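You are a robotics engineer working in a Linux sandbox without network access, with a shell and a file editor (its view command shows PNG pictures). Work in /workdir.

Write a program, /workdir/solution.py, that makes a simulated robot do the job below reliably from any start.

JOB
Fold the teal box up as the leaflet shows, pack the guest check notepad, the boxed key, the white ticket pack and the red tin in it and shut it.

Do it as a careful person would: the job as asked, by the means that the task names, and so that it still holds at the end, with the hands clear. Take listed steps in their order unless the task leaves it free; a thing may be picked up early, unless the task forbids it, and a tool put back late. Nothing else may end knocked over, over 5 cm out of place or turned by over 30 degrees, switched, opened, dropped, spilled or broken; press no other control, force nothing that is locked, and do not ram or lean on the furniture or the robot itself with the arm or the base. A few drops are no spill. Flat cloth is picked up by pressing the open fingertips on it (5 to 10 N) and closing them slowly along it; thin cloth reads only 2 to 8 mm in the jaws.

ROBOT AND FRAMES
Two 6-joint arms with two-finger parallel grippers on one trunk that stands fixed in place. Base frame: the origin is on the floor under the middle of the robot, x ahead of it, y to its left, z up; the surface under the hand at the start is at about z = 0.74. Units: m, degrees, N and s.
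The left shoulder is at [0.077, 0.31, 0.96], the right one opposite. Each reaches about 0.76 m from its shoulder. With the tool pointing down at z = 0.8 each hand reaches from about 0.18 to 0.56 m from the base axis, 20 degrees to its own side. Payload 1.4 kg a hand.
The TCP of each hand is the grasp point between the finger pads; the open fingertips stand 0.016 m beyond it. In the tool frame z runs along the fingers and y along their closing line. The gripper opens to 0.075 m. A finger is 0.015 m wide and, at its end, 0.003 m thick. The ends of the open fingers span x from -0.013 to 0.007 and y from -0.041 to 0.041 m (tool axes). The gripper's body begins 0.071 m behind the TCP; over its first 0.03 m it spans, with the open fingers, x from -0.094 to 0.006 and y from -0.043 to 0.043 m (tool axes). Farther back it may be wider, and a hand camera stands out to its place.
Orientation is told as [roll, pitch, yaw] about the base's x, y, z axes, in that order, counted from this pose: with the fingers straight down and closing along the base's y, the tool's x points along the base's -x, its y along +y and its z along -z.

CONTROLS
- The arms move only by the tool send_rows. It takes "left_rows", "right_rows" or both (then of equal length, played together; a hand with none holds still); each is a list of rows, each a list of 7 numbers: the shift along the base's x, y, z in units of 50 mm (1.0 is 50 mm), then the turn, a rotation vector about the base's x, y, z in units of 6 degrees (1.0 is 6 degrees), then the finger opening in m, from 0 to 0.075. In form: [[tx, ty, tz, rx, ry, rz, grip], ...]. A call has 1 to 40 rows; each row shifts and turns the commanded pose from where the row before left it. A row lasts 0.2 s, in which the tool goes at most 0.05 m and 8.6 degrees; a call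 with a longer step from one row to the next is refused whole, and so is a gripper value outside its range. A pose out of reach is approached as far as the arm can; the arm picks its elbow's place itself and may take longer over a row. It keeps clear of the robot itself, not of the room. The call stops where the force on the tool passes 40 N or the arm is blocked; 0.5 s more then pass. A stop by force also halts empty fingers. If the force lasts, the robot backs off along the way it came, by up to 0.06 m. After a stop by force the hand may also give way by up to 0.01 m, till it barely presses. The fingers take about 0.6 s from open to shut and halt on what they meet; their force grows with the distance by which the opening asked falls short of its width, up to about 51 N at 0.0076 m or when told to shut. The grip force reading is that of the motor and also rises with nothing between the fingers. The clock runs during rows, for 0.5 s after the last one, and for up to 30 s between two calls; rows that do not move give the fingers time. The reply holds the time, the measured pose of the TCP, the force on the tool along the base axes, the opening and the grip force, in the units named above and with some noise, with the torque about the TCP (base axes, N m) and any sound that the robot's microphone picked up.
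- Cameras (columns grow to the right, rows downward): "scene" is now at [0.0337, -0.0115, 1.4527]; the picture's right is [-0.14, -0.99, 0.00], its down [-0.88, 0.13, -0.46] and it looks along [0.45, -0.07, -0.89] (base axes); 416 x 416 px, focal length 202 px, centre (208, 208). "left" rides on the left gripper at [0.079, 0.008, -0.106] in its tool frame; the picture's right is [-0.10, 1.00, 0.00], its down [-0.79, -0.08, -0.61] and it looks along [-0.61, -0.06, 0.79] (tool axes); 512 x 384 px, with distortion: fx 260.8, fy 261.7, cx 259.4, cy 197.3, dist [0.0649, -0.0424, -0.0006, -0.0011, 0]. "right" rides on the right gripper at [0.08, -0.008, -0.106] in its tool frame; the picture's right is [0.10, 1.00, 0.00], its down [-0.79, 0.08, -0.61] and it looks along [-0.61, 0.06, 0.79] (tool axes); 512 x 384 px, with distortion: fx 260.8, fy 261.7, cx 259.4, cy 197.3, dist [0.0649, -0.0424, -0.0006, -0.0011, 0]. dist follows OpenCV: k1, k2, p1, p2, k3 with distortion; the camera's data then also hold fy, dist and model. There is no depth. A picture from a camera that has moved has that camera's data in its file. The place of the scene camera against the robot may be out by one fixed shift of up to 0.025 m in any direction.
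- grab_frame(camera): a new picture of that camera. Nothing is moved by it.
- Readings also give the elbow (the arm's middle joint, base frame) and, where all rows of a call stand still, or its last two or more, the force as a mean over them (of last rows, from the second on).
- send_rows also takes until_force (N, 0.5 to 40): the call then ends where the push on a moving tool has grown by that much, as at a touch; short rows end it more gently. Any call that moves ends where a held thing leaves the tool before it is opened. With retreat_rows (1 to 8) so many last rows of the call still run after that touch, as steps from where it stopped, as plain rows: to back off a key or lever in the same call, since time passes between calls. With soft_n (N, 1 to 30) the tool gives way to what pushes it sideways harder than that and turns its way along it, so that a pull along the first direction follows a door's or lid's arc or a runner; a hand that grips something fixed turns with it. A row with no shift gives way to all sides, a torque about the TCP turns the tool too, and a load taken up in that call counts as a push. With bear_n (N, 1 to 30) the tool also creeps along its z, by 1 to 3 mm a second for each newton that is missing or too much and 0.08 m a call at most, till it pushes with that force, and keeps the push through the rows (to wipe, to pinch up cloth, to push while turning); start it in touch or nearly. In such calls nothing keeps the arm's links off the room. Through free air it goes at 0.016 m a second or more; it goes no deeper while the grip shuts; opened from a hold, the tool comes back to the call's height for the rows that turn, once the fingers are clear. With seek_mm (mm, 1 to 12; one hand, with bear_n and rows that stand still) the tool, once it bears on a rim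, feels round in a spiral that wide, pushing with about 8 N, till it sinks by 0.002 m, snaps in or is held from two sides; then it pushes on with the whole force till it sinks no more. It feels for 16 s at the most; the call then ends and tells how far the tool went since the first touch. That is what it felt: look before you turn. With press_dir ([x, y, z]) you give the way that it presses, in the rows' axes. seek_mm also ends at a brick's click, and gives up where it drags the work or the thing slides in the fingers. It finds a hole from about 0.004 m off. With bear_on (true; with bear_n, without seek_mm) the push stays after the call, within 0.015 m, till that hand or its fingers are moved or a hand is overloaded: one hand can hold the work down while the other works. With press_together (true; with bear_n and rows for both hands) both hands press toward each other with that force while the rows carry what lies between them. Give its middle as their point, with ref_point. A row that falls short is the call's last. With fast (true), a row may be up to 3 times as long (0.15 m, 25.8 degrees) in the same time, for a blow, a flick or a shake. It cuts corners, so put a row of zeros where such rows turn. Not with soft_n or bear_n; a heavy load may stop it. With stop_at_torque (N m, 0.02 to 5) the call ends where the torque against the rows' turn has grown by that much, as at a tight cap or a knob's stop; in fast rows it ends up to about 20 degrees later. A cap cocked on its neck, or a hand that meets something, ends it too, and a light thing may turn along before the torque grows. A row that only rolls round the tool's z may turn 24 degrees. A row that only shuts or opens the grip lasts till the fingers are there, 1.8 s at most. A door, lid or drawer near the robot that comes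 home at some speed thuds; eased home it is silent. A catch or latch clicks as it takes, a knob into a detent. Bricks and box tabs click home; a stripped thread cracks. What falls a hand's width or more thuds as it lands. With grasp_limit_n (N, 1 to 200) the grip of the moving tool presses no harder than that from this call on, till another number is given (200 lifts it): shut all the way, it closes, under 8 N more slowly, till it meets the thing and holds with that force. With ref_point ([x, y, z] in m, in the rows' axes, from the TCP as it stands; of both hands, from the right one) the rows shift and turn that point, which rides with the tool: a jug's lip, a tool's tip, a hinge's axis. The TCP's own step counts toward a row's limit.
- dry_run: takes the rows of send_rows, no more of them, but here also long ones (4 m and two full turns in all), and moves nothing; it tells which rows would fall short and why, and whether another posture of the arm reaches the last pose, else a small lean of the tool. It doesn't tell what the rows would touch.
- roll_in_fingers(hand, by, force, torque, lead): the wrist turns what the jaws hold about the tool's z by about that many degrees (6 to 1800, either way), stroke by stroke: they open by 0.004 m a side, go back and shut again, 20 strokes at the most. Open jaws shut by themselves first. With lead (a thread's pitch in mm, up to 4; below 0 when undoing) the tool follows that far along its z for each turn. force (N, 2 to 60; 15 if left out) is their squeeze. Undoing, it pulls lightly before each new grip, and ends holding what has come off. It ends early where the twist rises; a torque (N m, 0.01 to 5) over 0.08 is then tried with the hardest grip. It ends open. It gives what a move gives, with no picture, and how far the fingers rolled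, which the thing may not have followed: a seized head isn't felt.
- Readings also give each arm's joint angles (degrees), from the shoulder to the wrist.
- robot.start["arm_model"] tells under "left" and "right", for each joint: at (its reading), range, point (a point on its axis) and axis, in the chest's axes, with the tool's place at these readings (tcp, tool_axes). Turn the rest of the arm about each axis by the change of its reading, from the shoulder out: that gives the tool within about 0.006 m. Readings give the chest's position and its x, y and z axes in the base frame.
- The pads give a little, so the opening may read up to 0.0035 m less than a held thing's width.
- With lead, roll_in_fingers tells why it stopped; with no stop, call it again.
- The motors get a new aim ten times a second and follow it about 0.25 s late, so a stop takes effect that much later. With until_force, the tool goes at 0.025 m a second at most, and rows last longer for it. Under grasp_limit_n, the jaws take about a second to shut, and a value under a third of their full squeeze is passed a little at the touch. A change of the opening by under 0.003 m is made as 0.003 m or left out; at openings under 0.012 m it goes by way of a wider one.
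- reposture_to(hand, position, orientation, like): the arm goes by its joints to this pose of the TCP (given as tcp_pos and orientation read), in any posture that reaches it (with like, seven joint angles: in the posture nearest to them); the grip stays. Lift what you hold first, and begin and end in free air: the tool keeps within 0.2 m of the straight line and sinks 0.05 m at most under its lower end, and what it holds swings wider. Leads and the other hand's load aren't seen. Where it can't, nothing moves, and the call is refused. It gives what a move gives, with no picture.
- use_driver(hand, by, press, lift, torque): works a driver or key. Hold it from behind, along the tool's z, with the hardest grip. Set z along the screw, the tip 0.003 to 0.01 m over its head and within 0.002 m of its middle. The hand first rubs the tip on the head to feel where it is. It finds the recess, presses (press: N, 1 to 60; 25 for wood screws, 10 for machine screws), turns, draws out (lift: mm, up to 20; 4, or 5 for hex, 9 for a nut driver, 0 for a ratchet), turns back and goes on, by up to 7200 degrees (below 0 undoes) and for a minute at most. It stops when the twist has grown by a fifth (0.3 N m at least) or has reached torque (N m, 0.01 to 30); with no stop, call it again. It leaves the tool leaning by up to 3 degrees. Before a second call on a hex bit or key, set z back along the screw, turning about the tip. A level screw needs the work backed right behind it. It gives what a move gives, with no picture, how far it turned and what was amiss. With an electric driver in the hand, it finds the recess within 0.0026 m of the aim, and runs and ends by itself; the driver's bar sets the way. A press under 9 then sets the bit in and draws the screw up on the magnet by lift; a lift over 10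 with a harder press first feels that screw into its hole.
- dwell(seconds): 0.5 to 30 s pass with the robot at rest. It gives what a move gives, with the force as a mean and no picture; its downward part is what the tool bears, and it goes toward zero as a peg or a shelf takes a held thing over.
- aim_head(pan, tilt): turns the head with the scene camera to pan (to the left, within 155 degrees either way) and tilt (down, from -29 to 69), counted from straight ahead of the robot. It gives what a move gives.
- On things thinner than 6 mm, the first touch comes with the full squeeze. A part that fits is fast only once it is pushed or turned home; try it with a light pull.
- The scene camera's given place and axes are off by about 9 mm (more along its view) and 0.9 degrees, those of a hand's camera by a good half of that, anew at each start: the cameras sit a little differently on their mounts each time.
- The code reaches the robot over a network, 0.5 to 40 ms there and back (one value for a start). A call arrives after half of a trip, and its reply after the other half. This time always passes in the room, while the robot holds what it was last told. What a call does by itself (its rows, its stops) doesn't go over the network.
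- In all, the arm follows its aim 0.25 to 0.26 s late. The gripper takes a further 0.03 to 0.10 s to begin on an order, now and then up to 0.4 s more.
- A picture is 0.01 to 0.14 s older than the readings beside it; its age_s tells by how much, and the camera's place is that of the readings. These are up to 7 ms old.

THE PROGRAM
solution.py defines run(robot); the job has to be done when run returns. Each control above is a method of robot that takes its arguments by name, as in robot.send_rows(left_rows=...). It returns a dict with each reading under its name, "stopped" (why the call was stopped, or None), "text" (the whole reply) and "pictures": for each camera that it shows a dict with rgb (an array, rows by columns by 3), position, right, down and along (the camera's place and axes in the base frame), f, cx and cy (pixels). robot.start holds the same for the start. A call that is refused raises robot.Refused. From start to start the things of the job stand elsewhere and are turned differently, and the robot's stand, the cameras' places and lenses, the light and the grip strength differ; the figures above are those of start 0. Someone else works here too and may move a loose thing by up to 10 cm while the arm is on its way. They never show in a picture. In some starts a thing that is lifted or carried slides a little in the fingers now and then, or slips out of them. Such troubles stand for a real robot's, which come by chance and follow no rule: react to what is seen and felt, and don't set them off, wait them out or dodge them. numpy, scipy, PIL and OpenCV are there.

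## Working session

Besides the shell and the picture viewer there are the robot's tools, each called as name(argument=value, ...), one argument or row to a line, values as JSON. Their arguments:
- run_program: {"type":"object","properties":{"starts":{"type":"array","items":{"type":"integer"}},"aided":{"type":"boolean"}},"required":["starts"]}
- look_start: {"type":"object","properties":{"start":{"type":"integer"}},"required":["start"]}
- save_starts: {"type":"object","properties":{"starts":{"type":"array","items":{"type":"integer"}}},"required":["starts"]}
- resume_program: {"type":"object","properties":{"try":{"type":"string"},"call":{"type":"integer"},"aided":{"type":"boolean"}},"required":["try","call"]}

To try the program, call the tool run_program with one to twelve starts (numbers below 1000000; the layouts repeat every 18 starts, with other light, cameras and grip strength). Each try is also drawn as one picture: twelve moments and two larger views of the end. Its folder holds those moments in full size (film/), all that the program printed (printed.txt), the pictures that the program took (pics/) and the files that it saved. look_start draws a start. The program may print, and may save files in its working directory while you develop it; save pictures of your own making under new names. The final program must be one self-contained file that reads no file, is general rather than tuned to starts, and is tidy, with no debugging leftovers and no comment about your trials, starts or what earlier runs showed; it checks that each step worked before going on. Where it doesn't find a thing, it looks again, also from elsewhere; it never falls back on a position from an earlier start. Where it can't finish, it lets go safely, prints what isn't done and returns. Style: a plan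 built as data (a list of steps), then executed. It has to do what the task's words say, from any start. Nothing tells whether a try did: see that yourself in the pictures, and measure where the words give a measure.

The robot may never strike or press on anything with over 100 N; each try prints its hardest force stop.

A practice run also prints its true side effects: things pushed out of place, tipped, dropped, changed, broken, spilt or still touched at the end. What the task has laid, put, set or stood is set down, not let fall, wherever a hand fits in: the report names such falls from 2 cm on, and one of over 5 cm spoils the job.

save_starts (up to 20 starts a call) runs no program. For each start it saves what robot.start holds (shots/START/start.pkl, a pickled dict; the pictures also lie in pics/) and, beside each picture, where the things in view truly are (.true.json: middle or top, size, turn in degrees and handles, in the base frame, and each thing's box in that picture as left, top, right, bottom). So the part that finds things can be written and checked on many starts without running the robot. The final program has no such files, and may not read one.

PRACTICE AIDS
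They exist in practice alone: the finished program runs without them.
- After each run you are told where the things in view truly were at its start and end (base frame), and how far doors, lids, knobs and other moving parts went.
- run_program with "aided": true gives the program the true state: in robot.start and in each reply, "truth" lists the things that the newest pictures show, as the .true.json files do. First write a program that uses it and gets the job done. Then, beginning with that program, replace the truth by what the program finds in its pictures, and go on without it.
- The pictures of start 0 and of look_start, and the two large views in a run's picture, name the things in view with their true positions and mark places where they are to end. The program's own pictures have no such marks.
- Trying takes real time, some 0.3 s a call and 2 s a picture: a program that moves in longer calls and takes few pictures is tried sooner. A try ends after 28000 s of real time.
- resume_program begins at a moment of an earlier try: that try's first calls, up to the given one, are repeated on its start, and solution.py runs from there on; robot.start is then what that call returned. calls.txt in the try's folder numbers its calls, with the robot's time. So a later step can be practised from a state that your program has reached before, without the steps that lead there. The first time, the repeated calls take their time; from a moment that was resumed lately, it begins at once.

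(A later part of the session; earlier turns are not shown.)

run_program(
  starts=[33,20,23,25,27,30],
  aided=true,
)

```text
start 33: the program ran to its end; ended at 1344 s after 833 calls; force stops 3, the hardest at 40 N; side effects: none; picture: runs/071_start33/film.png
truly, at the start (base frame, m): teal box middle [0.387, -0.188, 0.741], turned -18.0 degrees; guest check notepad middle [0.439, 0.121, 0.75], turned -90.0 degrees; teal box inside top [0.387, -0.186, 0.742], turned -18.0 degrees; boxed key middle [0.315, 0.125, 0.748], turned 63.0 degrees; white ticket pack middle [0.612, 0.144, 0.748], turned 91.0 degrees; red tin middle [0.598, 0.233, 0.748], turned 119.0 degrees; teal box left lid wing middle [0.338, 0.044, 0.741], turned to 0.0 degrees (shut 90.0, open 0.0); teal box back wall middle [0.419, -0.09, 0.741], turned to -0.0 degrees (shut 90.0, open 0.0); teal box left side middle [0.265, -0.147, 0.741], turned to 0.0 degrees (shut 90.0, open 0.0); teal box front wall middle [0.355, -0.285, 0.741], turned to -0.0 degrees (shut 90.0, open 0.0); teal box left back ear middle [0.297, -0.051, 0.741], turned to 0.0 degrees (shut 90.0, open 0.0); teal box left front ear middle [0.233, -0.244, 0.741], turned to 0.0 degrees (shut 90.0, open 0.0); teal box wall top middle [0.346, -0.313, 0.741], turned to -0.0 degrees (shut 90.0, open 0.0); teal box right side middle [0.509, -0.228, 0.741], turned to -0.0 degrees (shut 90.0, open 0.0); teal box lid flap middle [0.479, 0.093, 0.741], turned to -0.0 degrees (shut 90.0, open 0.0); teal box lid middle [0.449, 0.003, 0.741], turned to -0.0 degrees (shut 90.0, open 0.0)
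truly, at the end (base frame, m): teal box middle [0.43, -0.293, 0.741], turned 30.0 degrees; guest check notepad middle [0.412, -0.265, 0.75], turned 120.0 degrees; boxed key middle [0.443, -0.313, 0.75], turned -150.0 degrees; white ticket pack middle [0.445, -0.312, 0.766], turned -60.0 degrees; red tin middle [0.415, -0.267, 0.766], turned 74.0 degrees; teal box lid flap middle [0.454, -0.335, 0.886], turned to 49.9 degrees (shut 90.0, open 0.0); teal box lid middle [0.416, -0.269, 0.843], turned to 55.6 degrees (shut 90.0, open 0.0); teal box wall top middle [0.466, -0.356, 0.796], turned to 86.1 degrees (shut 90.0, open 0.0); teal box left lid wing middle [0.341, -0.332, 0.829], turned to 92.9 degrees (shut 90.0, open 0.0); teal box inner wall middle [0.465, -0.353, 0.769], turned to 93.1 degrees (shut 90.0, open 0.0); teal box front wall middle [0.467, -0.358, 0.769], turned to 89.5 degrees (shut 90.0, open 0.0); teal box right lid wing middle [0.509, -0.234, 0.829], turned to 89.2 degrees (shut 90.0, open 0.0); teal box left side middle [0.342, -0.344, 0.769], turned to 89.3 degrees (shut 90.0, open 0.0); teal box right side middle [0.517, -0.242, 0.769], turned to 89.4 degrees (shut 90.0, open 0.0); teal box back wall middle [0.39, -0.226, 0.768], turned to 83.1 degrees (shut 90.0, open 0.0); teal box right back ear middle [0.455, -0.194, 0.769], turned to 89.3 degrees (shut 90.0, open 0.0)
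truly, parts that move: teal box left lid wing turns from 90 (shut) to 0 (open) degrees: 0 at the start, 0 to 156.7 on the way, 92.9 at the end; teal box back wall turns from 90 (shut) to 0 (open) degrees: -0 at the start, -1.3 to 90.5 on the way, 83.1 at the end; teal box left side turns from 90 (shut) to 0 (open) degrees: 0 at the start, 0 to 145.6 on the way, 89.3 at the end; teal box front wall turns from 90 (shut) to 0 (open) degrees: -0 at the start, -0.2 to 90.5 on the way, 89.5 at the end; teal box left back ear turns from 90 (shut) to 0 (open) degrees: 0 at the start, -17.7 to 153.1 on the way, 90 at the end; teal box left front ear turns from 90 (shut) to 0 (open) degrees: 0 at the start, -4.3 to 152.2 on the way, 90 at the end; teal box wall top turns from 90 (shut) to 0 (open) degrees: -0 at the start, -0.4 to 89.2 on the way, 86.1 at the end; teal box right side turns from 90 (shut) to 0 (open) degrees: -0 at the start, -0 to 146.4 on the way, 89.4 at the end
failed 272 the back ear- is not between the fingers
failed 288 the back ear- is not between the fingers
failed 304 the back ear- is not between the fingers
failed 646 an arm did not get where it was sent
failed 816 the lid did not stay shut
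failed 821 the box does not look as it should
failed 827 the box does not look as it should
failed 833 the box does not look as it should
STOPPED in step 16 the box does not look as it should

start 20: the program ran to its end; ended at 1272 s after 776 calls; force stops 0; side effects: none; picture: runs/071_start20/film.png
truly, at the start (base frame, m): teal box middle [0.429, -0.271, 0.741], turned 21.0 degrees; guest check notepad middle [0.491, 0.124, 0.748], turned 7.0 degrees; teal box inside top [0.428, -0.27, 0.742], turned 21.0 degrees; boxed key middle [0.373, 0.098, 0.749], turned 131.0 degrees; white ticket pack middle [0.574, 0.023, 0.748], turned 139.0 degrees; red tin middle [0.671, 0.031, 0.748], turned -118.0 degrees; teal box back wall middle [0.393, -0.175, 0.741], turned to -0.0 degrees (shut 90.0, open 0.0); teal box lid middle [0.358, -0.083, 0.741], turned to -0.0 degrees (shut 90.0, open 0.0); teal box left back ear middle [0.273, -0.221, 0.741], turned to 0.0 degrees (shut 90.0, open 0.0); teal box left lid wing middle [0.246, -0.121, 0.741], turned to -0.0 degrees (shut 90.0, open 0.0); teal box left side middle [0.308, -0.316, 0.741], turned to -0.0 degrees (shut 90.0, open 0.0); teal box right back ear middle [0.513, -0.131, 0.741], turned to 0.0 degrees (shut 90.0, open 0.0); teal box right lid wing middle [0.468, -0.038, 0.741], turned to 0.0 degrees (shut 90.0, open 0.0); teal box lid flap middle [0.325, 0.006, 0.741], turned to -0.0 degrees (shut 90.0, open 0.0); teal box right side middle [0.549, -0.226, 0.741], turned to 0.0 degrees (shut 90.0, open 0.0); teal box front wall middle [0.464, -0.366, 0.741], turned to -0.0 degrees (shut 90.0, open 0.0)
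truly, at the end (base frame, m): red tin middle [0.405, -0.353, 0.766], turned -94.0 degrees; teal box left lid wing middle [0.325, -0.421, 0.774], turned to 93.7 degrees (shut 90.0, open 0.0); teal box left side middle [0.321, -0.424, 0.769], turned to 89.4 degrees (shut 90.0, open 0.0); teal box lid middle [0.413, -0.383, 0.795], turned to 93.0 degrees (shut 90.0, open 0.0); teal box wall top middle [0.441, -0.456, 0.796], turned to 87.6 degrees (shut 90.0, open 0.0); teal box back wall middle [0.388, -0.318, 0.769], turned to 87.9 degrees (shut 90.0, open 0.0); teal box inner wall middle [0.44, -0.453, 0.769], turned to 91.7 degrees (shut 90.0, open 0.0); teal box front wall middle [0.442, -0.458, 0.769], turned to 89.5 degrees (shut 90.0, open 0.0); short divider middle [0.366, -0.675, 0.755], turned -90.0 degrees; teal box right side middle [0.51, -0.352, 0.769], turned to 89.4 degrees (shut 90.0, open 0.0); short divider middle [0.4, -0.675, 0.755], turned -90.0 degrees; divider rest middle [0.4, -0.675, 0.746], turned -90.0 degrees; long divider middle [0.434, -0.675, 0.755], turned -90.0 degrees
truly, parts that move: teal box back wall turns from 90 (shut) to 0 (open) degrees: -0 at the start, -0.8 to 90.4 on the way, 87.9 at the end; teal box lid turns from 90 (shut) to 0 (open) degrees: -0 at the start, -2.1 to 93 on the way, 93 at the end; teal box left back ear turns from 90 (shut) to 0 (open) degrees: 0 at the start, -18.1 to 152.3 on the way, 88.7 at the end; teal box left lid wing turns from 90 (shut) to 0 (open) degrees: -0 at the start, -0 to 157.6 on the way, 93.7 at the end; teal box left side turns from 90 (shut) to 0 (open) degrees: -0 at the start, -0 to 145.7 on the way, 89.4 at the end; teal box right back ear turns from 90 (shut) to 0 (open)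 degrees: 0 at the start, -11.8 to 150.7 on the way, 90 at the end; teal box right lid wing turns from 90 (shut) to 0 (open) degrees: 0 at the start, 0 to 152.3 on the way, 90.3 at the end; teal box lid flap turns from 90 (shut) to 0 (open) degrees: -0 at the start, -0 to 104.2 on the way, 87 at the end
done 776

start 23: the program ran to its end; ended at 1361 s after 836 calls; force stops 1, the hardest at 40 N; side effects: none; picture: runs/071_start23/film.png
truly, at the start (base frame, m): teal box middle [0.424, -0.185, 0.741], turned -167.0 degrees; guest check notepad middle [0.521, 0.139, 0.748], turned -79.0 degrees; teal box inside top [0.424, -0.186, 0.742], turned -167.0 degrees; boxed key middle [0.365, 0.148, 0.748], turned 172.0 degrees; white ticket pack middle [0.651, 0.155, 0.748], turned 156.0 degrees; red tin middle [0.628, 0.068, 0.748], turned -110.0 degrees; teal box right front ear middle [0.276, -0.116, 0.741], turned to -0.0 degrees (shut 90.0, open 0.0); teal box right side middle [0.299, -0.214, 0.741], turned to 0.0 degrees (shut 90.0, open 0.0); teal box front wall middle [0.4, -0.085, 0.741], turned to -0.0 degrees (shut 90.0, open 0.0); teal box wall top middle [0.393, -0.056, 0.741], turned to -0.0 degrees (shut 90.0, open 0.0); teal box inner wall middle [0.387, -0.028, 0.741], turned to -0.0 degrees (shut 90.0, open 0.0); teal box right back ear middle [0.322, -0.313, 0.741], turned to 0.0 degrees (shut 90.0, open 0.0); teal box back wall middle [0.447, -0.284, 0.741], turned to -0.0 degrees (shut 90.0, open 0.0); teal box left front ear middle [0.525, -0.057, 0.741], turned to -0.0 degrees (shut 90.0, open 0.0); teal box left side middle [0.549, -0.155, 0.741], turned to 0.0 degrees (shut 90.0, open 0.0); teal box right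 lid wing middle [0.355, -0.411, 0.741], turned to 0.0 degrees (shut 90.0, open 0.0)
truly, at the end (base frame, m): red tin middle [0.41, -0.348, 0.766], turned -44.0 degrees; teal box left lid wing middle [0.334, -0.409, 0.772], turned to 93.9 degrees (shut 90.0, open 0.0); teal box left side middle [0.33, -0.413, 0.769], turned to 89.5 degrees (shut 90.0, open 0.0); teal box lid middle [0.422, -0.372, 0.793], turned to 94.1 degrees (shut 90.0, open 0.0); teal box wall top middle [0.451, -0.445, 0.796], turned to 88.6 degrees (shut 90.0, open 0.0); teal box inner wall middle [0.45, -0.442, 0.769], turned to 90.6 degrees (shut 90.0, open 0.0); teal box front wall middle [0.451, -0.447, 0.769], turned to 89.5 degrees (shut 90.0, open 0.0); teal box back wall middle [0.397, -0.306, 0.769], turned to 87.9 degrees (shut 90.0, open 0.0); short divider middle [0.366, -0.625, 0.755], turned -90.0 degrees; short divider middle [0.4, -0.625, 0.755], turned -90.0 degrees; divider rest middle [0.4, -0.625, 0.746], turned -90.0 degrees; long divider middle [0.434, -0.625, 0.755], turned -90.0 degrees; teal box right side middle [0.519, -0.34, 0.769], turned to 89.5 degrees (shut 90.0, open 0.0); keepsake box lid middle [0.569, -0.615, 0.756], turned -88.0 degrees
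truly, parts that move: teal box right front ear turns from 90 (shut) to 0 (open) degrees: -0 at the start, -24.9 to 146.6 on the way, 89.6 at the end; teal box right side turns from 90 (shut) to 0 (open) degrees: 0 at the start, 0 to 148 on the way, 89.5 at the end; teal box front wall turns from 90 (shut) to 0 (open) degrees: -0 at the start, -0.3 to 93.5 on the way, 89.5 at the end; teal box wall top turns from 90 (shut) to 0 (open) degrees: -0 at the start, -0.7 to 89.5 on the way, 88.6 at the end; teal box inner wall turns from 90 (shut) to 0 (open) degrees: -0 at the start, -0.2 to 124.4 on the way, 90.6 at the end; teal box right back ear turns from 90 (shut) to 0 (open) degrees: 0 at the start, -24.8 to 150.3 on the way, 83.8 at the end; teal box back wall turns from 90 (shut) to 0 (open) degrees: -0 at the start, -1.2 to 90.4 on the way, 87.9 at the end; teal box left front ear turns from 90 (shut) to 0 (open) degrees: -0 at the start, -10.4 to 153 on the way, 89.6 at the end
done 836

start 25: the program ran to its end; ended at 1465 s after 899 calls; force stops 0; side effects: none; picture: runs/071_start25/film.png
truly, at the start (base frame, m): teal box middle [0.447, -0.277, 0.741], turned -9.0 degrees; guest check notepad middle [0.469, 0.109, 0.748], turned 116.0 degrees; teal box inside top [0.448, -0.275, 0.742], turned -9.0 degrees; boxed key middle [0.339, 0.009, 0.75], turned 90.0 degrees; white ticket pack middle [0.712, 0.138, 0.748], turned 96.0 degrees; red tin middle [0.598, 0.155, 0.748], turned -18.0 degrees; teal box left back ear middle [0.337, -0.156, 0.741], turned to 0.0 degrees (shut 90.0, open 0.0); teal box left side middle [0.32, -0.256, 0.741], turned to -0.0 degrees (shut 90.0, open 0.0); teal box left lid wing middle [0.362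, -0.056, 0.741], turned to -0.0 degrees (shut 90.0, open 0.0); teal box back wall middle [0.463, -0.176, 0.741], turned to 0.0 degrees (shut 90.0, open 0.0); teal box lid middle [0.479, -0.078, 0.741], turned to -0.0 degrees (shut 90.0, open 0.0); teal box left front ear middle [0.305, -0.357, 0.741], turned to 0.0 degrees (shut 90.0, open 0.0); teal box lid flap middle [0.494, 0.015, 0.741], turned to 0.0 degrees (shut 90.0, open 0.0); teal box front wall middle [0.431, -0.378, 0.741], turned to -0.0 degrees (shut 90.0, open 0.0); teal box right back ear middle [0.59, -0.196, 0.741], turned to 0.0 degrees (shut 90.0, open 0.0); teal box right lid wing middle [0.597, -0.093, 0.741], turned to 0.0 degrees (shut 90.0, open 0.0)
truly, at the end (base frame, m): teal box middle [0.479, -0.395, 0.741], turned 34.0 degrees; guest check notepad middle [0.455, -0.37, 0.75], turned 123.0 degrees; boxed key middle [0.495, -0.415, 0.75], turned -147.0 degrees; white ticket pack middle [0.496, -0.416, 0.766], turned -56.0 degrees; red tin middle [0.463, -0.367, 0.766], turned -60.0 degrees; teal box left lid wing middle [0.36, -0.393, 0.85], turned to 89.4 degrees (shut 90.0, open 0.0); teal box left side middle [0.395, -0.451, 0.769], turned to 89.3 degrees (shut 90.0, open 0.0); teal box lid flap middle [0.454, -0.357, 0.92], turned to 74.6 degrees (shut 90.0, open 0.0); teal box left front ear middle [0.459, -0.495, 0.769], turned to 89.6 degrees (shut 90.0, open 0.0); teal box left back ear middle [0.379, -0.375, 0.769], turned to 90.4 degrees (shut 90.0, open 0.0); teal box lid middle [0.43, -0.321, 0.853], turned to 54.1 degrees (shut 90.0, open 0.0); teal box wall top middle [0.519, -0.455, 0.796], turned to 88.2 degrees (shut 90.0, open 0.0); teal box inner wall middle [0.518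, -0.453, 0.769], turned to 91.1 degrees (shut 90.0, open 0.0); teal box front wall middle [0.52, -0.457, 0.769], turned to 89.5 degrees (shut 90.0, open 0.0); teal box back wall middle [0.428, -0.318, 0.763], turned to 52.0 degrees (shut 90.0, open 0.0); teal box right lid wing middle [0.523, -0.285, 0.85], turned to 90.2 degrees (shut 90.0, open 0.0)
truly, parts that move: teal box left back ear turns from 90 (shut) to 0 (open) degrees: 0 at the start, -10.2 to 152.3 on the way, 90.4 at the end; teal box left side turns from 90 (shut) to 0 (open) degrees: -0 at the start, -0 to 143.3 on the way, 89.3 at the end; teal box left lid wing turns from 90 (shut) to 0 (open) degrees: -0 at the start, -0 to 152.5 on the way, 89.4 at the end; teal box back wall turns from 90 (shut) to 0 (open) degrees: 0 at the start, -1.5 to 90.5 on the way, 52 at the end; teal box lid turns from 90 (shut) to 0 (open) degrees: -0 at the start, -1.2 to 86.8 on the way, 54.1 at the end; teal box left front ear turns from 90 (shut) to 0 (open) degrees: 0 at the start, -10.3 to 153 on the way, 89.6 at the end; teal box lid flap turns from 90 (shut) to 0 (open) degrees: 0 at the start, 0 to 131.1 on the way, 74.6 at the end; teal box front wall turns from 90 (shut) to 0 (open) degrees: -0 at the start, -0.3 to 90.6 on the way, 89.5 at the end
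failed 843 the lid did not stay shut
failed 882 the lid did not stay shut
failed 891 no hand gets at the back wall
failed 899 the box does not look as it should
STOPPED in step 16 the box does not look as it should

start 27: the program ran to its end; ended at 462 s after 285 calls; force stops 0; side effects: order box lid is still touched; picture: runs/071_start27/film.png
truly, at the start (base frame, m): teal box middle [0.486, -0.332, 0.741], turned 38.0 degrees; guest check notepad middle [0.552, 0.13, 0.748], turned -171.0 degrees; teal box inside top [0.485, -0.331, 0.742], turned 38.0 degrees; boxed key middle [0.4, 0.094, 0.748], turned 91.0 degrees; white ticket pack middle [0.681, 0.037, 0.748], turned -118.0 degrees; red tin middle [0.519, 0.012, 0.748], turned -148.0 degrees; teal box left lid wing middle [0.267, -0.244, 0.741], turned to 0.0 degrees (shut 90.0, open 0.0); teal box left back ear middle [0.322, -0.331, 0.741], turned to 0.0 degrees (shut 90.0, open 0.0); teal box lid flap middle [0.305, -0.099, 0.741], turned to 0.0 degrees (shut 90.0, open 0.0); teal box lid middle [0.363, -0.174, 0.741], turned to 0.0 degrees (shut 90.0, open 0.0); teal box back wall middle [0.423, -0.252, 0.741], turned to -0.0 degrees (shut 90.0, open 0.0); teal box right lid wing middle [0.454, -0.098, 0.741], turned to 0.0 degrees (shut 90.0, open 0.0); teal box left side middle [0.384, -0.411, 0.741], turned to 0.0 degrees (shut 90.0, open 0.0); teal box right back ear middle [0.525, -0.173, 0.741], turned to 0.0 degrees (shut 90.0, open 0.0); teal box left front ear middle [0.447, -0.491, 0.741], turned to -0.0 degrees (shut 90.0, open 0.0); teal box right side middle [0.587, -0.253, 0.741], turned to -0.0 degrees (shut 90.0, open 0.0)
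truly, at the end (base frame, m): teal box middle [0.431, -0.337, 0.741], turned -4.0 degrees; guest check notepad middle [0.552, 0.13, 0.748], turned -171.0 degrees; teal box inside top [0.431, -0.336, 0.742], turned -4.0 degrees; boxed key middle [0.399, 0.097, 0.748], turned 92.0 degrees; white ticket pack middle [0.681, 0.037, 0.748], turned -118.0 degrees; red tin middle [0.519, 0.012, 0.748], turned -148.0 degrees; teal box lid flap middle [0.453, -0.043, 0.741], turned to 0.3 degrees (shut 90.0, open 0.0); teal box lid middle [0.446, -0.137, 0.741], turned to 0.0 degrees (shut 90.0, open 0.0); teal box left side middle [0.328, -0.329, 0.769], turned to 87.1 degrees (shut 90.0, open 0.0); teal box left lid wing middle [0.327, -0.124, 0.741], turned to 0.3 degrees (shut 90.0, open 0.0); teal box left front ear middle [0.318, -0.43, 0.768], turned to -6.2 degrees (shut 90.0, open 0.0); teal box left back ear middle [0.333, -0.228, 0.768], turned to -6.1 degrees (shut 90.0, open 0.0); teal box right lid wing middle [0.564, -0.142, 0.741], turned to 0.1 degrees (shut 90.0, open 0.0); teal box back wall middle [0.438, -0.235, 0.741], turned to -0.1 degrees (shut 90.0, open 0.0); teal box front wall middle [0.423, -0.439, 0.741], turned to 0.1 degrees (shut 90.0, open 0.0); teal box wall top middle [0.421, -0.469, 0.741], turned to 1.1 degrees (shut 90.0, open 0.0)
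truly, parts that move: teal box left lid wing turns from 90 (shut) to 0 (open) degrees: 0 at the start, 0 to 0.3 on the way, 0.3 at the end; teal box left back ear turns from 90 (shut) to 0 (open) degrees: 0 at the start, -20.1 to 0.1 on the way, -6.1 at the end; teal box lid flap turns from 90 (shut) to 0 (open) degrees: 0 at the start, 0 to 0.3 on the way, 0.3 at the end; teal box lid turns from 90 (shut) to 0 (open) degrees: 0 at the start, -0.2 to 0.1 on the way, 0 at the end; teal box back wall turns from 90 (shut) to 0 (open) degrees: -0 at the start, -0.8 to 0.7 on the way, -0.1 at the end; teal box right lid wing turns from 90 (shut) to 0 (open) degrees: 0 at the start, 0 to 0.2 on the way, 0.1 at the end; teal box left side turns from 90 (shut) to 0 (open) degrees: 0 at the start, 0 to 146.4 on the way, 87.1 at the end; teal box right back ear turns from 90 (shut) to 0 (open) degrees: 0 at the start, -2.9 to 0.2 on the way, -1.2 at the end
failed 236 no hand gets at the front ear+
failed 246 no hand gets at the front ear+
failed 263 no hand gets at the front ear+
failed 285 no hand gets at the front ear+
STOPPED in step 6 no hand gets at the front ear+

start 30: the program ran to its end; ended at 1276 s after 796 calls; force stops 0; side effects: none; picture: runs/071_start30/film.png
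truly, at the start (base frame, m): teal box middle [0.342, -0.277, 0.741], turned -9.0 degrees; guest check notepad middle [0.563, 0.017, 0.748], turned -119.0 degrees; teal box inside top [0.342, -0.276, 0.742], turned -9.0 degrees; boxed key middle [0.247, 0.076, 0.748], turned -99.0 degrees; white ticket pack middle [0.398, 0.131, 0.748], turned 80.0 degrees; red tin middle [0.239, -0.055, 0.75], turned -145.0 degrees; teal box left lid wing middle [0.259, -0.056, 0.741], turned to -0.0 degrees (shut 90.0, open 0.0); teal box back wall middle [0.359, -0.177, 0.741], turned to -0.0 degrees (shut 90.0, open 0.0); teal box right side middle [0.469, -0.299, 0.741], turned to -0.0 degrees (shut 90.0, open 0.0); teal box lid flap middle [0.391, 0.014, 0.741], turned to 0.0 degrees (shut 90.0, open 0.0); teal box right back ear middle [0.485, -0.198, 0.741], turned to 0.0 degrees (shut 90.0, open 0.0); teal box front wall middle [0.325, -0.378, 0.741], turned to -0.0 degrees (shut 90.0, open 0.0); teal box lid middle [0.375, -0.079, 0.741], turned to 0.0 degrees (shut 90.0, open 0.0); teal box left side middle [0.215, -0.256, 0.741], turned to 0.0 degrees (shut 90.0, open 0.0); teal box wall top middle [0.32, -0.408, 0.741], turned to -0.0 degrees (shut 90.0, open 0.0); teal box left back ear middle [0.232, -0.156, 0.741], turned to 0.0 degrees (shut 90.0, open 0.0)
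truly, at the end (base frame, m): boxed key middle [0.393, -0.382, 0.75], turned -160.0 degrees; teal box left lid wing middle [0.294, -0.39, 0.774], turned to 90.3 degrees (shut 90.0, open 0.0); teal box left side middle [0.291, -0.393, 0.769], turned to 89.3 degrees (shut 90.0, open 0.0); teal box wall top middle [0.41, -0.428, 0.796], turned to 88.0 degrees (shut 90.0, open 0.0); teal box lid middle [0.384, -0.354, 0.795], turned to 92.6 degrees (shut 90.0, open 0.0); teal box lid flap middle [0.408, -0.422, 0.771], turned to 87.3 degrees (shut 90.0, open 0.0); teal box inner wall middle [0.41, -0.425, 0.769], turned to 91.3 degrees (shut 90.0, open 0.0); teal box front wall middle [0.411, -0.43, 0.769], turned to 89.5 degrees (shut 90.0, open 0.0); teal box back wall middle [0.361, -0.288, 0.769], turned to 87.8 degrees (shut 90.0, open 0.0); teal box right lid wing middle [0.476, -0.325, 0.774], turned to 93.8 degrees (shut 90.0, open 0.0); teal box right side middle [0.481, -0.326, 0.769], turned to 90.7 degrees (shut 90.0, open 0.0); short divider middle [0.266, -0.725, 0.755], turned -90.0 degrees; short divider middle [0.3, -0.725, 0.755], turned -90.0 degrees; long divider middle [0.334, -0.725, 0.755], turned -90.0 degrees; divider rest middle [0.3, -0.725, 0.746], turned -90.0 degrees; keepsake box lid middle [0.47, -0.708, 0.756], turned -90.0 degrees
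truly, parts that move: teal box left lid wing turns from 90 (shut) to 0 (open) degrees: -0 at the start, -0 to 152.3 on the way, 90.3 at the end; teal box back wall turns from 90 (shut) to 0 (open) degrees: -0 at the start, -1.3 to 90.4 on the way, 87.8 at the end; teal box right side turns from 90 (shut) to 0 (open) degrees: -0 at the start, -0 to 146 on the way, 90.7 at the end; teal box lid flap turns from 90 (shut) to 0 (open) degrees: 0 at the start, 0 to 104.9 on the way, 87.3 at the end; teal box right back ear turns from 90 (shut) to 0 (open) degrees: 0 at the start, -18.8 to 150.4 on the way, 87.7 at the end; teal box front wall turns from 90 (shut) to 0 (open) degrees: -0 at the start, -0.3 to 90.5 on the way, 89.5 at the end; teal box lid turns from 90 (shut) to 0 (open) degrees: 0 at the start, -1.1 to 92.6 on the way, 92.6 at the end; teal box left side turns from 90 (shut) to 0 (open) degrees: 0 at the start, 0 to 149.6 on the way, 89.3 at the end
done 796
```

```bash
cd /workdir; for s in 33 25 20; do echo == $s; n=$(grep -n "STEP 16" runs/071_start$s/dev.txt | cut -d: -f1); tail -n +$n runs/071_start$s/dev.txt | cut -c1-200 | head -42; done
```

```text
== 33
#777 STEP 16 shut the lid t=1239
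#779   see (0.428,-0.295,30) shares [0.54]  err [-2  0  0] wing-:85>88/93
#779  choose the lid right front along 0.000 slant 15 flip -1 cost 3.0 room 99 merit 9.0
#782   see right (0.429,-0.295,30) shares [0.67]  err [-1  0  0] wing-:85>85/93
#782   gauge back 24 score 5 true 25
#784    front pushed [-45 115  30 121] lean 4.2 gap 74.9 0.1 F [-3 -2  0] -0.01 wing-:93 (0.430,-0.294,30)
#786   see right (0.429,-0.294,31) shares [0.6, 0.14, 0.17, 0.14, 0.18] [77, -81, -29, -34, -36] err [0 1 1] back:88>91/90 lid:62>61/62 wing-:85>87/93
#786  choose the back wall left  cost 0.0 room 99 merit 12.0
#790    front tuck [-41 114  13 114] lean 0.6 gap 54.1 0.0 F [-1  0  1] 0.01 wing-:93 (0.430,-0.294,30)
#792    front tuck [-44 111   9 103] lean -9.1 gap 54.1 0.2 F [-1 -1  0] 0.02 wing-:93 (0.430,-0.294,30)
#794    front tuck [-45 109   3  92] lean -19.2 gap 51.0 0.0 F [-1  0  1] -0.06 flap:71 wing-:93 (0.430,-0.294,30)
#796    front tuck [-45 107  -9  91] lean -23.9 gap 39.0 0.3 F [ 0 -1  1] -0.07 lid:68 flap:84 wing-:93 (0.430,-0.294,30)
#798    front tuck [-43 105 -14  92] lean -24.8 gap 32.8 0.1 F [1 0 0] -0.05 lid:72 flap:86 wing-:93 (0.430,-0.294,30)
#800    front tuck [-40  99 -11  82] lean -29.4 gap 33.0 1.2 F [ 1 -1  3] -0.06 lid:75 flap:86 wing-:93 (0.430,-0.294,30)
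#802    front tuck [-39  97 -10  81] lean -28.3 gap 33.0 1.9 F [ 4 -1  9] 0.06 lid:75 flap:86 wing-:93 (0.430,-0.294,30)
#804    front tuck [-43  75   4  68] lean -8.0 gap 47.6 0.0 F [1 0 0] 0.03 lid:83 wing-:93 (0.430,-0.294,30)
#806    front tuck [-44  75  20  85] lean 9.4 gap 65.5 0.0 F [0 0 0] 0.02 lid:82 wing-:93 (0.430,-0.294,30)
#809    front lowered [-42  64  22  77] lean 11.8 gap 65.5 0.0 F [-1 -1  4] 0.14 lid:87 flap:36 wing-:93 (0.430,-0.294,30)
#815   see right (0.431,-0.296,30) shares [0.6, 0.15, 0.6, 0.23, 0.16, 0.19, 0.16, 0.46, 0.3] [61, -87, 63, -5, -35, -17, -68, 40, 15] err [ 0 -2  0] back:88>83/84 lid:62>59/60 flap:61>56/50 wing-:85>
#816 FAILED the lid did not stay shut
#817   see (0.440,-0.303,31) shares [0.56]  err [  3 -14   1] flap:61>59/50 wing-:85>85/93
#818   see (0.441,-0.304,32) shares [0.54]  err [  4 -15   2] flap:61>60/50 wing-:85>85/93
#818  choose the lid right front along 0.000 slant 25 flip -1 cost 5.0 room 99 merit 7.0
#821   see right (0.437,-0.301,37) shares [0.35]  err [  2 -10   7] flap:61>61/50 wing-:85>85/93
#821   see right (0.437,-0.301,37) shares [0.35]  err [  2 -10   7] flap:61>61/50 wing-:85>85/93
#821 FAILED the box does not look as it should
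#823   see (0.441,-0.305,32) shares [0.54]  err [  4 -16   2] flap:61>60/50 wing-:85>85/93
#824   see (0.441,-0.305,32) shares [0.55]  err [  4 -17   2] flap:61>60/50 wing-:85>85/93
#824  choose the lid right front along 0.000 slant 25 flip -1 cost 5.0 room 99 merit 7.0
#827   see right (0.437,-0.300,37) shares [0.35]  err [  2 -10   7] flap:61>61/50 wing-:85>85/93
#827   see right (0.437,-0.300,37) shares [0.35]  err [  2 -10   7] flap:61>61/50 wing-:85>85/93
#827 FAILED the box does not look as it should
#829   see (0.442,-0.306,32) shares [0.54]  err [  4 -17   2] flap:61>60/50 wing-:85>85/93
#830   see (0.442,-0.306,32) shares [0.54]  err [  4 -17   2] flap:61>60/50 wing-:85>85/93
#830  choose the lid right front along 0.000 slant 25 flip -1 cost 5.0 room 99 merit 7.0
#833   see right (0.437,-0.301,37) shares [0.34]  err [  2 -10   7] flap:61>62/50 wing-:85>85/93
#833   see right (0.437,-0.301,37) shares [0.34]  err [  2 -10   7] flap:61>62/50 wing-:85>85/93
#833 FAILED the box does not look as it should
#833 STOPPED the box does not look as it should
#833 END t=1344 3, the hardest at 40 N
== 25
#804 STEP 16 shut the lid t=1270
#806   see (0.423,-0.335,31) shares [0.63]  err [-1 -1  0] wing-:80>80/90
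#806  choose the lid right front along 0.000 slant 25 flip -1 cost 5.0 room 99 merit 7.0
#809   see right (0.424,-0.336,31) shares [0.8]  err [ 0 -2  0] wing-:80>80/90
#809   gauge back 26 score 12 true 28
#811    front pushed [-44 117  30 122] lean 4.3 gap 74.9 0.5 F [-1  0  0] 0.06 wing-:90 (0.423,-0.334,31)
#813   see right (0.425,-0.333,31) shares [0.65, 0.18, 0.2, 0.24, 0.22] [82, -71, -28, 6, -26] err [3 0 0] back:88>90/90 lid:62>63/62 wing-:80>83/90
#813  choose the back wall left  cost 0.0 room 99 merit 12.0
#817    front tuck [-42 117  12 118] lean 0.5 gap 53.8 0.0 F [2 1 0] 0.02 wing-:90 (0.423,-0.334,31)
#819    front tuck [-45 115   9 106] lean -9.0 gap 54.1 0.2 F [-2  0  0] -0.04 wing-:90 (0.423,-0.334,31)
#821    front tuck [-46 112   2  96] lean -18.9 gap 51.0 0.2 F [-1  0  0] -0.04 flap:74 wing-:90 (0.423,-0.334,31)
#823    front tuck [-45 111  -9  95] lean -23.5 gap 39.0 0.3 F [0 0 1] -0.07 flap:86 wing-:90 (0.423,-0.334,31)
#825    front tuck [-44 109 -13  95] lean -24.6 gap 33.5 0.2 F [0 0 0] -0.09 lid:68 flap:92 wing-:90 (0.423,-0.334,31)
#827    front tuck [-40 101 -12  85] lean -29.5 gap 32.8 0.7 F [ 0 -1  3] -0.03 lid:73 flap:92 wing-:90 (0.423,-0.334,31)
#829    front tuck [-40  99 -11  84] lean -28.2 gap 33.0 1.9 F [ 0 -1  7] 0.07 lid:74 flap:91 wing-:90 (0.423,-0.334,31)
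#831    front tuck [-44  79   4  72] lean -8.1 gap 48.1 0.1 F [ 1  0 -1] 0.03 lid:81 wing-:90 (0.423,-0.334,31)
#833    front tuck [-44  79  21  89] lean 9.3 gap 66.0 0.2 F [ 1  0 -1] 0.02 lid:80 wing-:90 (0.423,-0.334,31)
#836    front lowered [-42  65  22  79] lean 11.9 gap 66.0 0.1 F [-2 -1  4] 0.12 lid:87 flap:37 wing-:90 (0.423,-0.334,31)
#842   see right (0.426,-0.334,32) shares [0.66, 0.21, 0.66, 0.27, 0.19, 0.17, 0.22, 0.47, 0.33] [69, -43, 69, 3, -16, -24, -32, 37, 32] err [ 3 -1  1] back:88>84/84 lid:62>58/59 flap:61>57/50 wing-:8
#843 FAILED the lid did not stay shut
#844   see (0.436,-0.344,33) shares [0.7]  err [  6 -15   2] flap:61>59/50 wing-:80>81/90
#845   see (0.437,-0.345,33) shares [0.64]  err [  7 -17   2] flap:61>60/50 wing-:80>80/90
#845  choose the lid right front along 0.000 slant 25 flip -1 cost 5.0 room 99 merit 7.0
#848   see right (0.436,-0.340,37) shares [0.49]  err [  8 -12   6] flap:61>61/50 wing-:80>81/90
#850    front pushed [-35 120  39 128] lean 6.4 gap 74.9 0.2 F [-1 -1  1] 0.02 lid:67 wing-:90 (0.423,-0.334,31)
#852   see right (0.425,-0.324,34) shares [0.64, 0.64, 0.27, 0.21, 0.28] [76, 76, -3, -18, -7] err [7 8 3] back:88>86/86 lid:62>67/67 wing-:80>83/90
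#852  choose the back wall left  cost 0.0 room 99 merit 12.0
#856    front tuck [-25 121  28 125] lean 4.1 gap 53.3 0.2 F [ 1 -1  1] 0.00 flap:90 wing-:90 (0.423,-0.326,34)
#858    front tuck [-26 117  27 112] lean -5.3 gap 53.3 0.0 F [ 1 -1  1] -0.03 flap:99 wing-:90 (0.423,-0.326,34)
#860    front tuck [-29 115  19 101] lean -15.4 gap 50.2 0.0 F [2 0 2] -0.04 flap:110 wing-:90 (0.423,-0.326,34)
#862    front tuck [-33 111   3  97] lean -21.4 gap 38.5 0.0 F [ 0 -1  2] -0.06 flap:122 wing-:90 (0.422,-0.325,34)
#864    front tuck [-35 109  -5  96] lean -23.0 gap 32.5 0.2 F [2 0 1] -0.04 flap:126 wing-:90 (0.422,-0.325,34)
#866    front tuck [-40  94 -11  78] lean -29.1 gap 32.5 0.1 F [ 1 -1  2] -0.01 flap:131 wing-:90 (0.422,-0.325,34)
#868    front tuck [-38  77  -9  63] lean -27.2 gap 32.5 0.1 F [2 1 1] 0.02 flap:124 wing-:90 (0.422,-0.325,34)
#870    front tuck [-25  83  23  79] lean -4.5 gap 47.8 0.1 F [5 0 2] 0.21 flap:108 wing-:90 (0.422,-0.324,34)
#872    front tuck [-13  93  50 111] lean 16.1 gap 65.3 0.0 F [ 3 -1  3] 0.26 flap:87 wing-:90 (0.422,-0.317,34)
#875    front lowered [ -5  79  56 100] lean 19.5 gap 65.3 0.0 F [5 0 2] 0.18 lid:68 flap:80 wing-:90 (0.422,-0.310,34)
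#881   see right (0.423,-0.321,34) shares [0.53, 0.53, 0.39, 0.48, 0.6, 0.59, 0.28, 0.36, 0.43] [30, 30, 17, 43, 113, 102, 7, 16, 33] err [1 4 0] back:88>49/50 lid:62>51/49 flap:61>70/75 wing-:80>80/9
#882 FAILED the lid did not stay shut
#883   see (0.423,-0.323,35) shares [0.61]  err [1 2 1] wing-:80>79/90
#884   see (0.423,-0.323,36) shares [0.6]  err [0 2 2] wing-:80>79/90
#884  choose the lid right front along 0.000 slant 25 flip -1 cost 5.0 room 99 merit 7.0
== 20
#737 STEP 16 shut the lid t=1182
#739   see (0.414,-0.384,23) shares [0.5]  err [ 0 -1  1] wing-:78>77/94 back ear+:91>91/83
#739  choose the lid right front along 0.000 slant 25 flip -1 cost 5.0 room 99 merit 7.0
#742   see right (0.413,-0.380,20) shares [0.47]  err [ 1  4 -2] wing-:78>78/94 back ear+:91>88/83
#742   gauge back 22 score -1 true 22
#744    front pushed [-45 116  30 122] lean 4.6 gap 74.9 0.0 F [-2  0  1] 0.02 back:22 wing-:94 back ear+:83 (0.415,-0.387,22)
#746   see right (0.417,-0.387,22) shares [0.62, 0.22, 0.22, 0.19, 0.21] [78, -15, -18, -21, -24] err [ 2 -1  0] back:88>89/90 lid:62>61/60 wing-:78>79/94 back ear+:91>91/83
#746  choose the back wall left  cost 0.3 room 99 merit 8.5
#750    front tuck [-43 114  10 115] lean 0.4 gap 53.0 0.1 F [-1  0  0] 0.01 wing-:94 back ear+:83 (0.415,-0.387,22)
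#752    front tuck [-45 113   7 104] lean -9.1 gap 53.0 0.0 F [-2  0  0] -0.04 wing-:94 back ear+:83 (0.415,-0.387,22)
#754    front tuck [-47 111   1  95] lean -18.9 gap 50.2 0.1 F [ 0 -1  1] -0.04 flap:80 wing-:94 back ear+:83 (0.415,-0.387,22)
#756    front tuck [-46 109 -10  93] lean -23.5 gap 39.6 0.4 F [0 0 1] -0.08 lid:66 flap:95 wing-:94 back ear+:83 (0.415,-0.389,21)
#758    front tuck [-45 106 -16  93] lean -24.5 gap 32.4 0.5 F [2 1 1] 0.01 lid:69 flap:104 wing-:94 back ear+:83 (0.415,-0.389,21)
#760    front tuck [-41  93 -13  77] lean -29.5 gap 32.4 1.2 F [1 0 0] -0.03 lid:77 flap:102 wing-:94 back ear+:83 (0.415,-0.388,21)
#762    front tuck [-38  77  -9  63] lean -27.1 gap 32.6 2.1 F [2 1 1] 0.03 lid:84 flap:93 wing-:94 back ear+:83 (0.415,-0.388,21)
#764    front tuck [-47  76   1  69] lean -8.5 gap 48.5 0.0 F [1 1 0] 0.01 lid:84 flap:93 wing-:94 back ear+:83 (0.415,-0.388,21)
#766    front tuck [-48  75  17  86] lean 9.0 gap 65.5 0.3 F [1 1 0] 0.04 lid:85 flap:93 wing-:94 back ear+:83 (0.415,-0.388,21)
#769    front lowered [-45  60  19  73] lean 11.8 gap 65.5 0.0 F [0 0 1] -0.01 lid:93 flap:87 wing-:94 back ear+:83 (0.415,-0.388,21)
#775   see right (0.414,-0.386,22) shares [0.39, 0.29, 0.36, 0.39, 0.38, 0.34, 0.31, 0.37, 0.59] [24, 13, 10, 33, 42, 40, 31, 11, 83] err [0 2 1] back:88>90/88 lid:62>90/93 flap:61>88/87 wing-:78>78/9
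#776 END t=1272 None
```

```bash
cd /workdir; ls; wc -l src/*; cat src/ORDER; cat build.sh
```

```text
__pycache__
build.sh
old
pics
runs
shots
solution.py
src
start0
tmp
     1 src/ORDER
    81 src/body.py
    79 src/box.py
   105 src/calib.py
    55 src/cam.py
   174 src/dev.py
    32 src/e_dry.py
     4 src/e_survey.py
   150 src/fit.py
   467 src/fold.py
   271 src/job.py
   141 src/kin.py
   282 src/pack.py
    77 src/plan.py
   188 src/rig.py
   114 src/shut.py
   153 src/table.py
  2374 total
kin.py body.py cam.py box.py fit.py table.py rig.py calib.py job.py fold.py pack.py shut.py plan.py
#!/bin/bash
# build.sh [EXPERIMENT [RUN CALL [STEP]]]
cd /workdir/src; cat $(cat ORDER) dev.py $1 > ../solution.py
python3 - "$2" "$3" "$4" >> ../solution.py <<'P'
import sys,pickle,glob,base64,zlib,numpy as np
if sys.argv[1]:
    n=int(sys.argv[2]);a=dict(pickle.load(open((glob.glob(f'/workdir/runs/{sys.argv[1]}/log.pkl') or glob.glob(f'/workdir/runs/{sys.argv[1]}*/log.pkl'))[0],'rb'))[n-1]['after'],n=n)
    if a['table']: a['table']={k:(v.astype(np.float16).astype(np.float32) if getattr(v,'ndim',0)==2 and v.dtype==float else v) for k,v in a['table'].items() if k!='cells'}
    if sys.argv[3]: a['step']=int(sys.argv[3])
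    print('\n\nRESUME =',repr(base64.b64encode(zlib.compress(pickle.dumps(a))).decode()))
else: print('\n\nRESUME = None')
P
python3 -m py_compile ../solution.py
```

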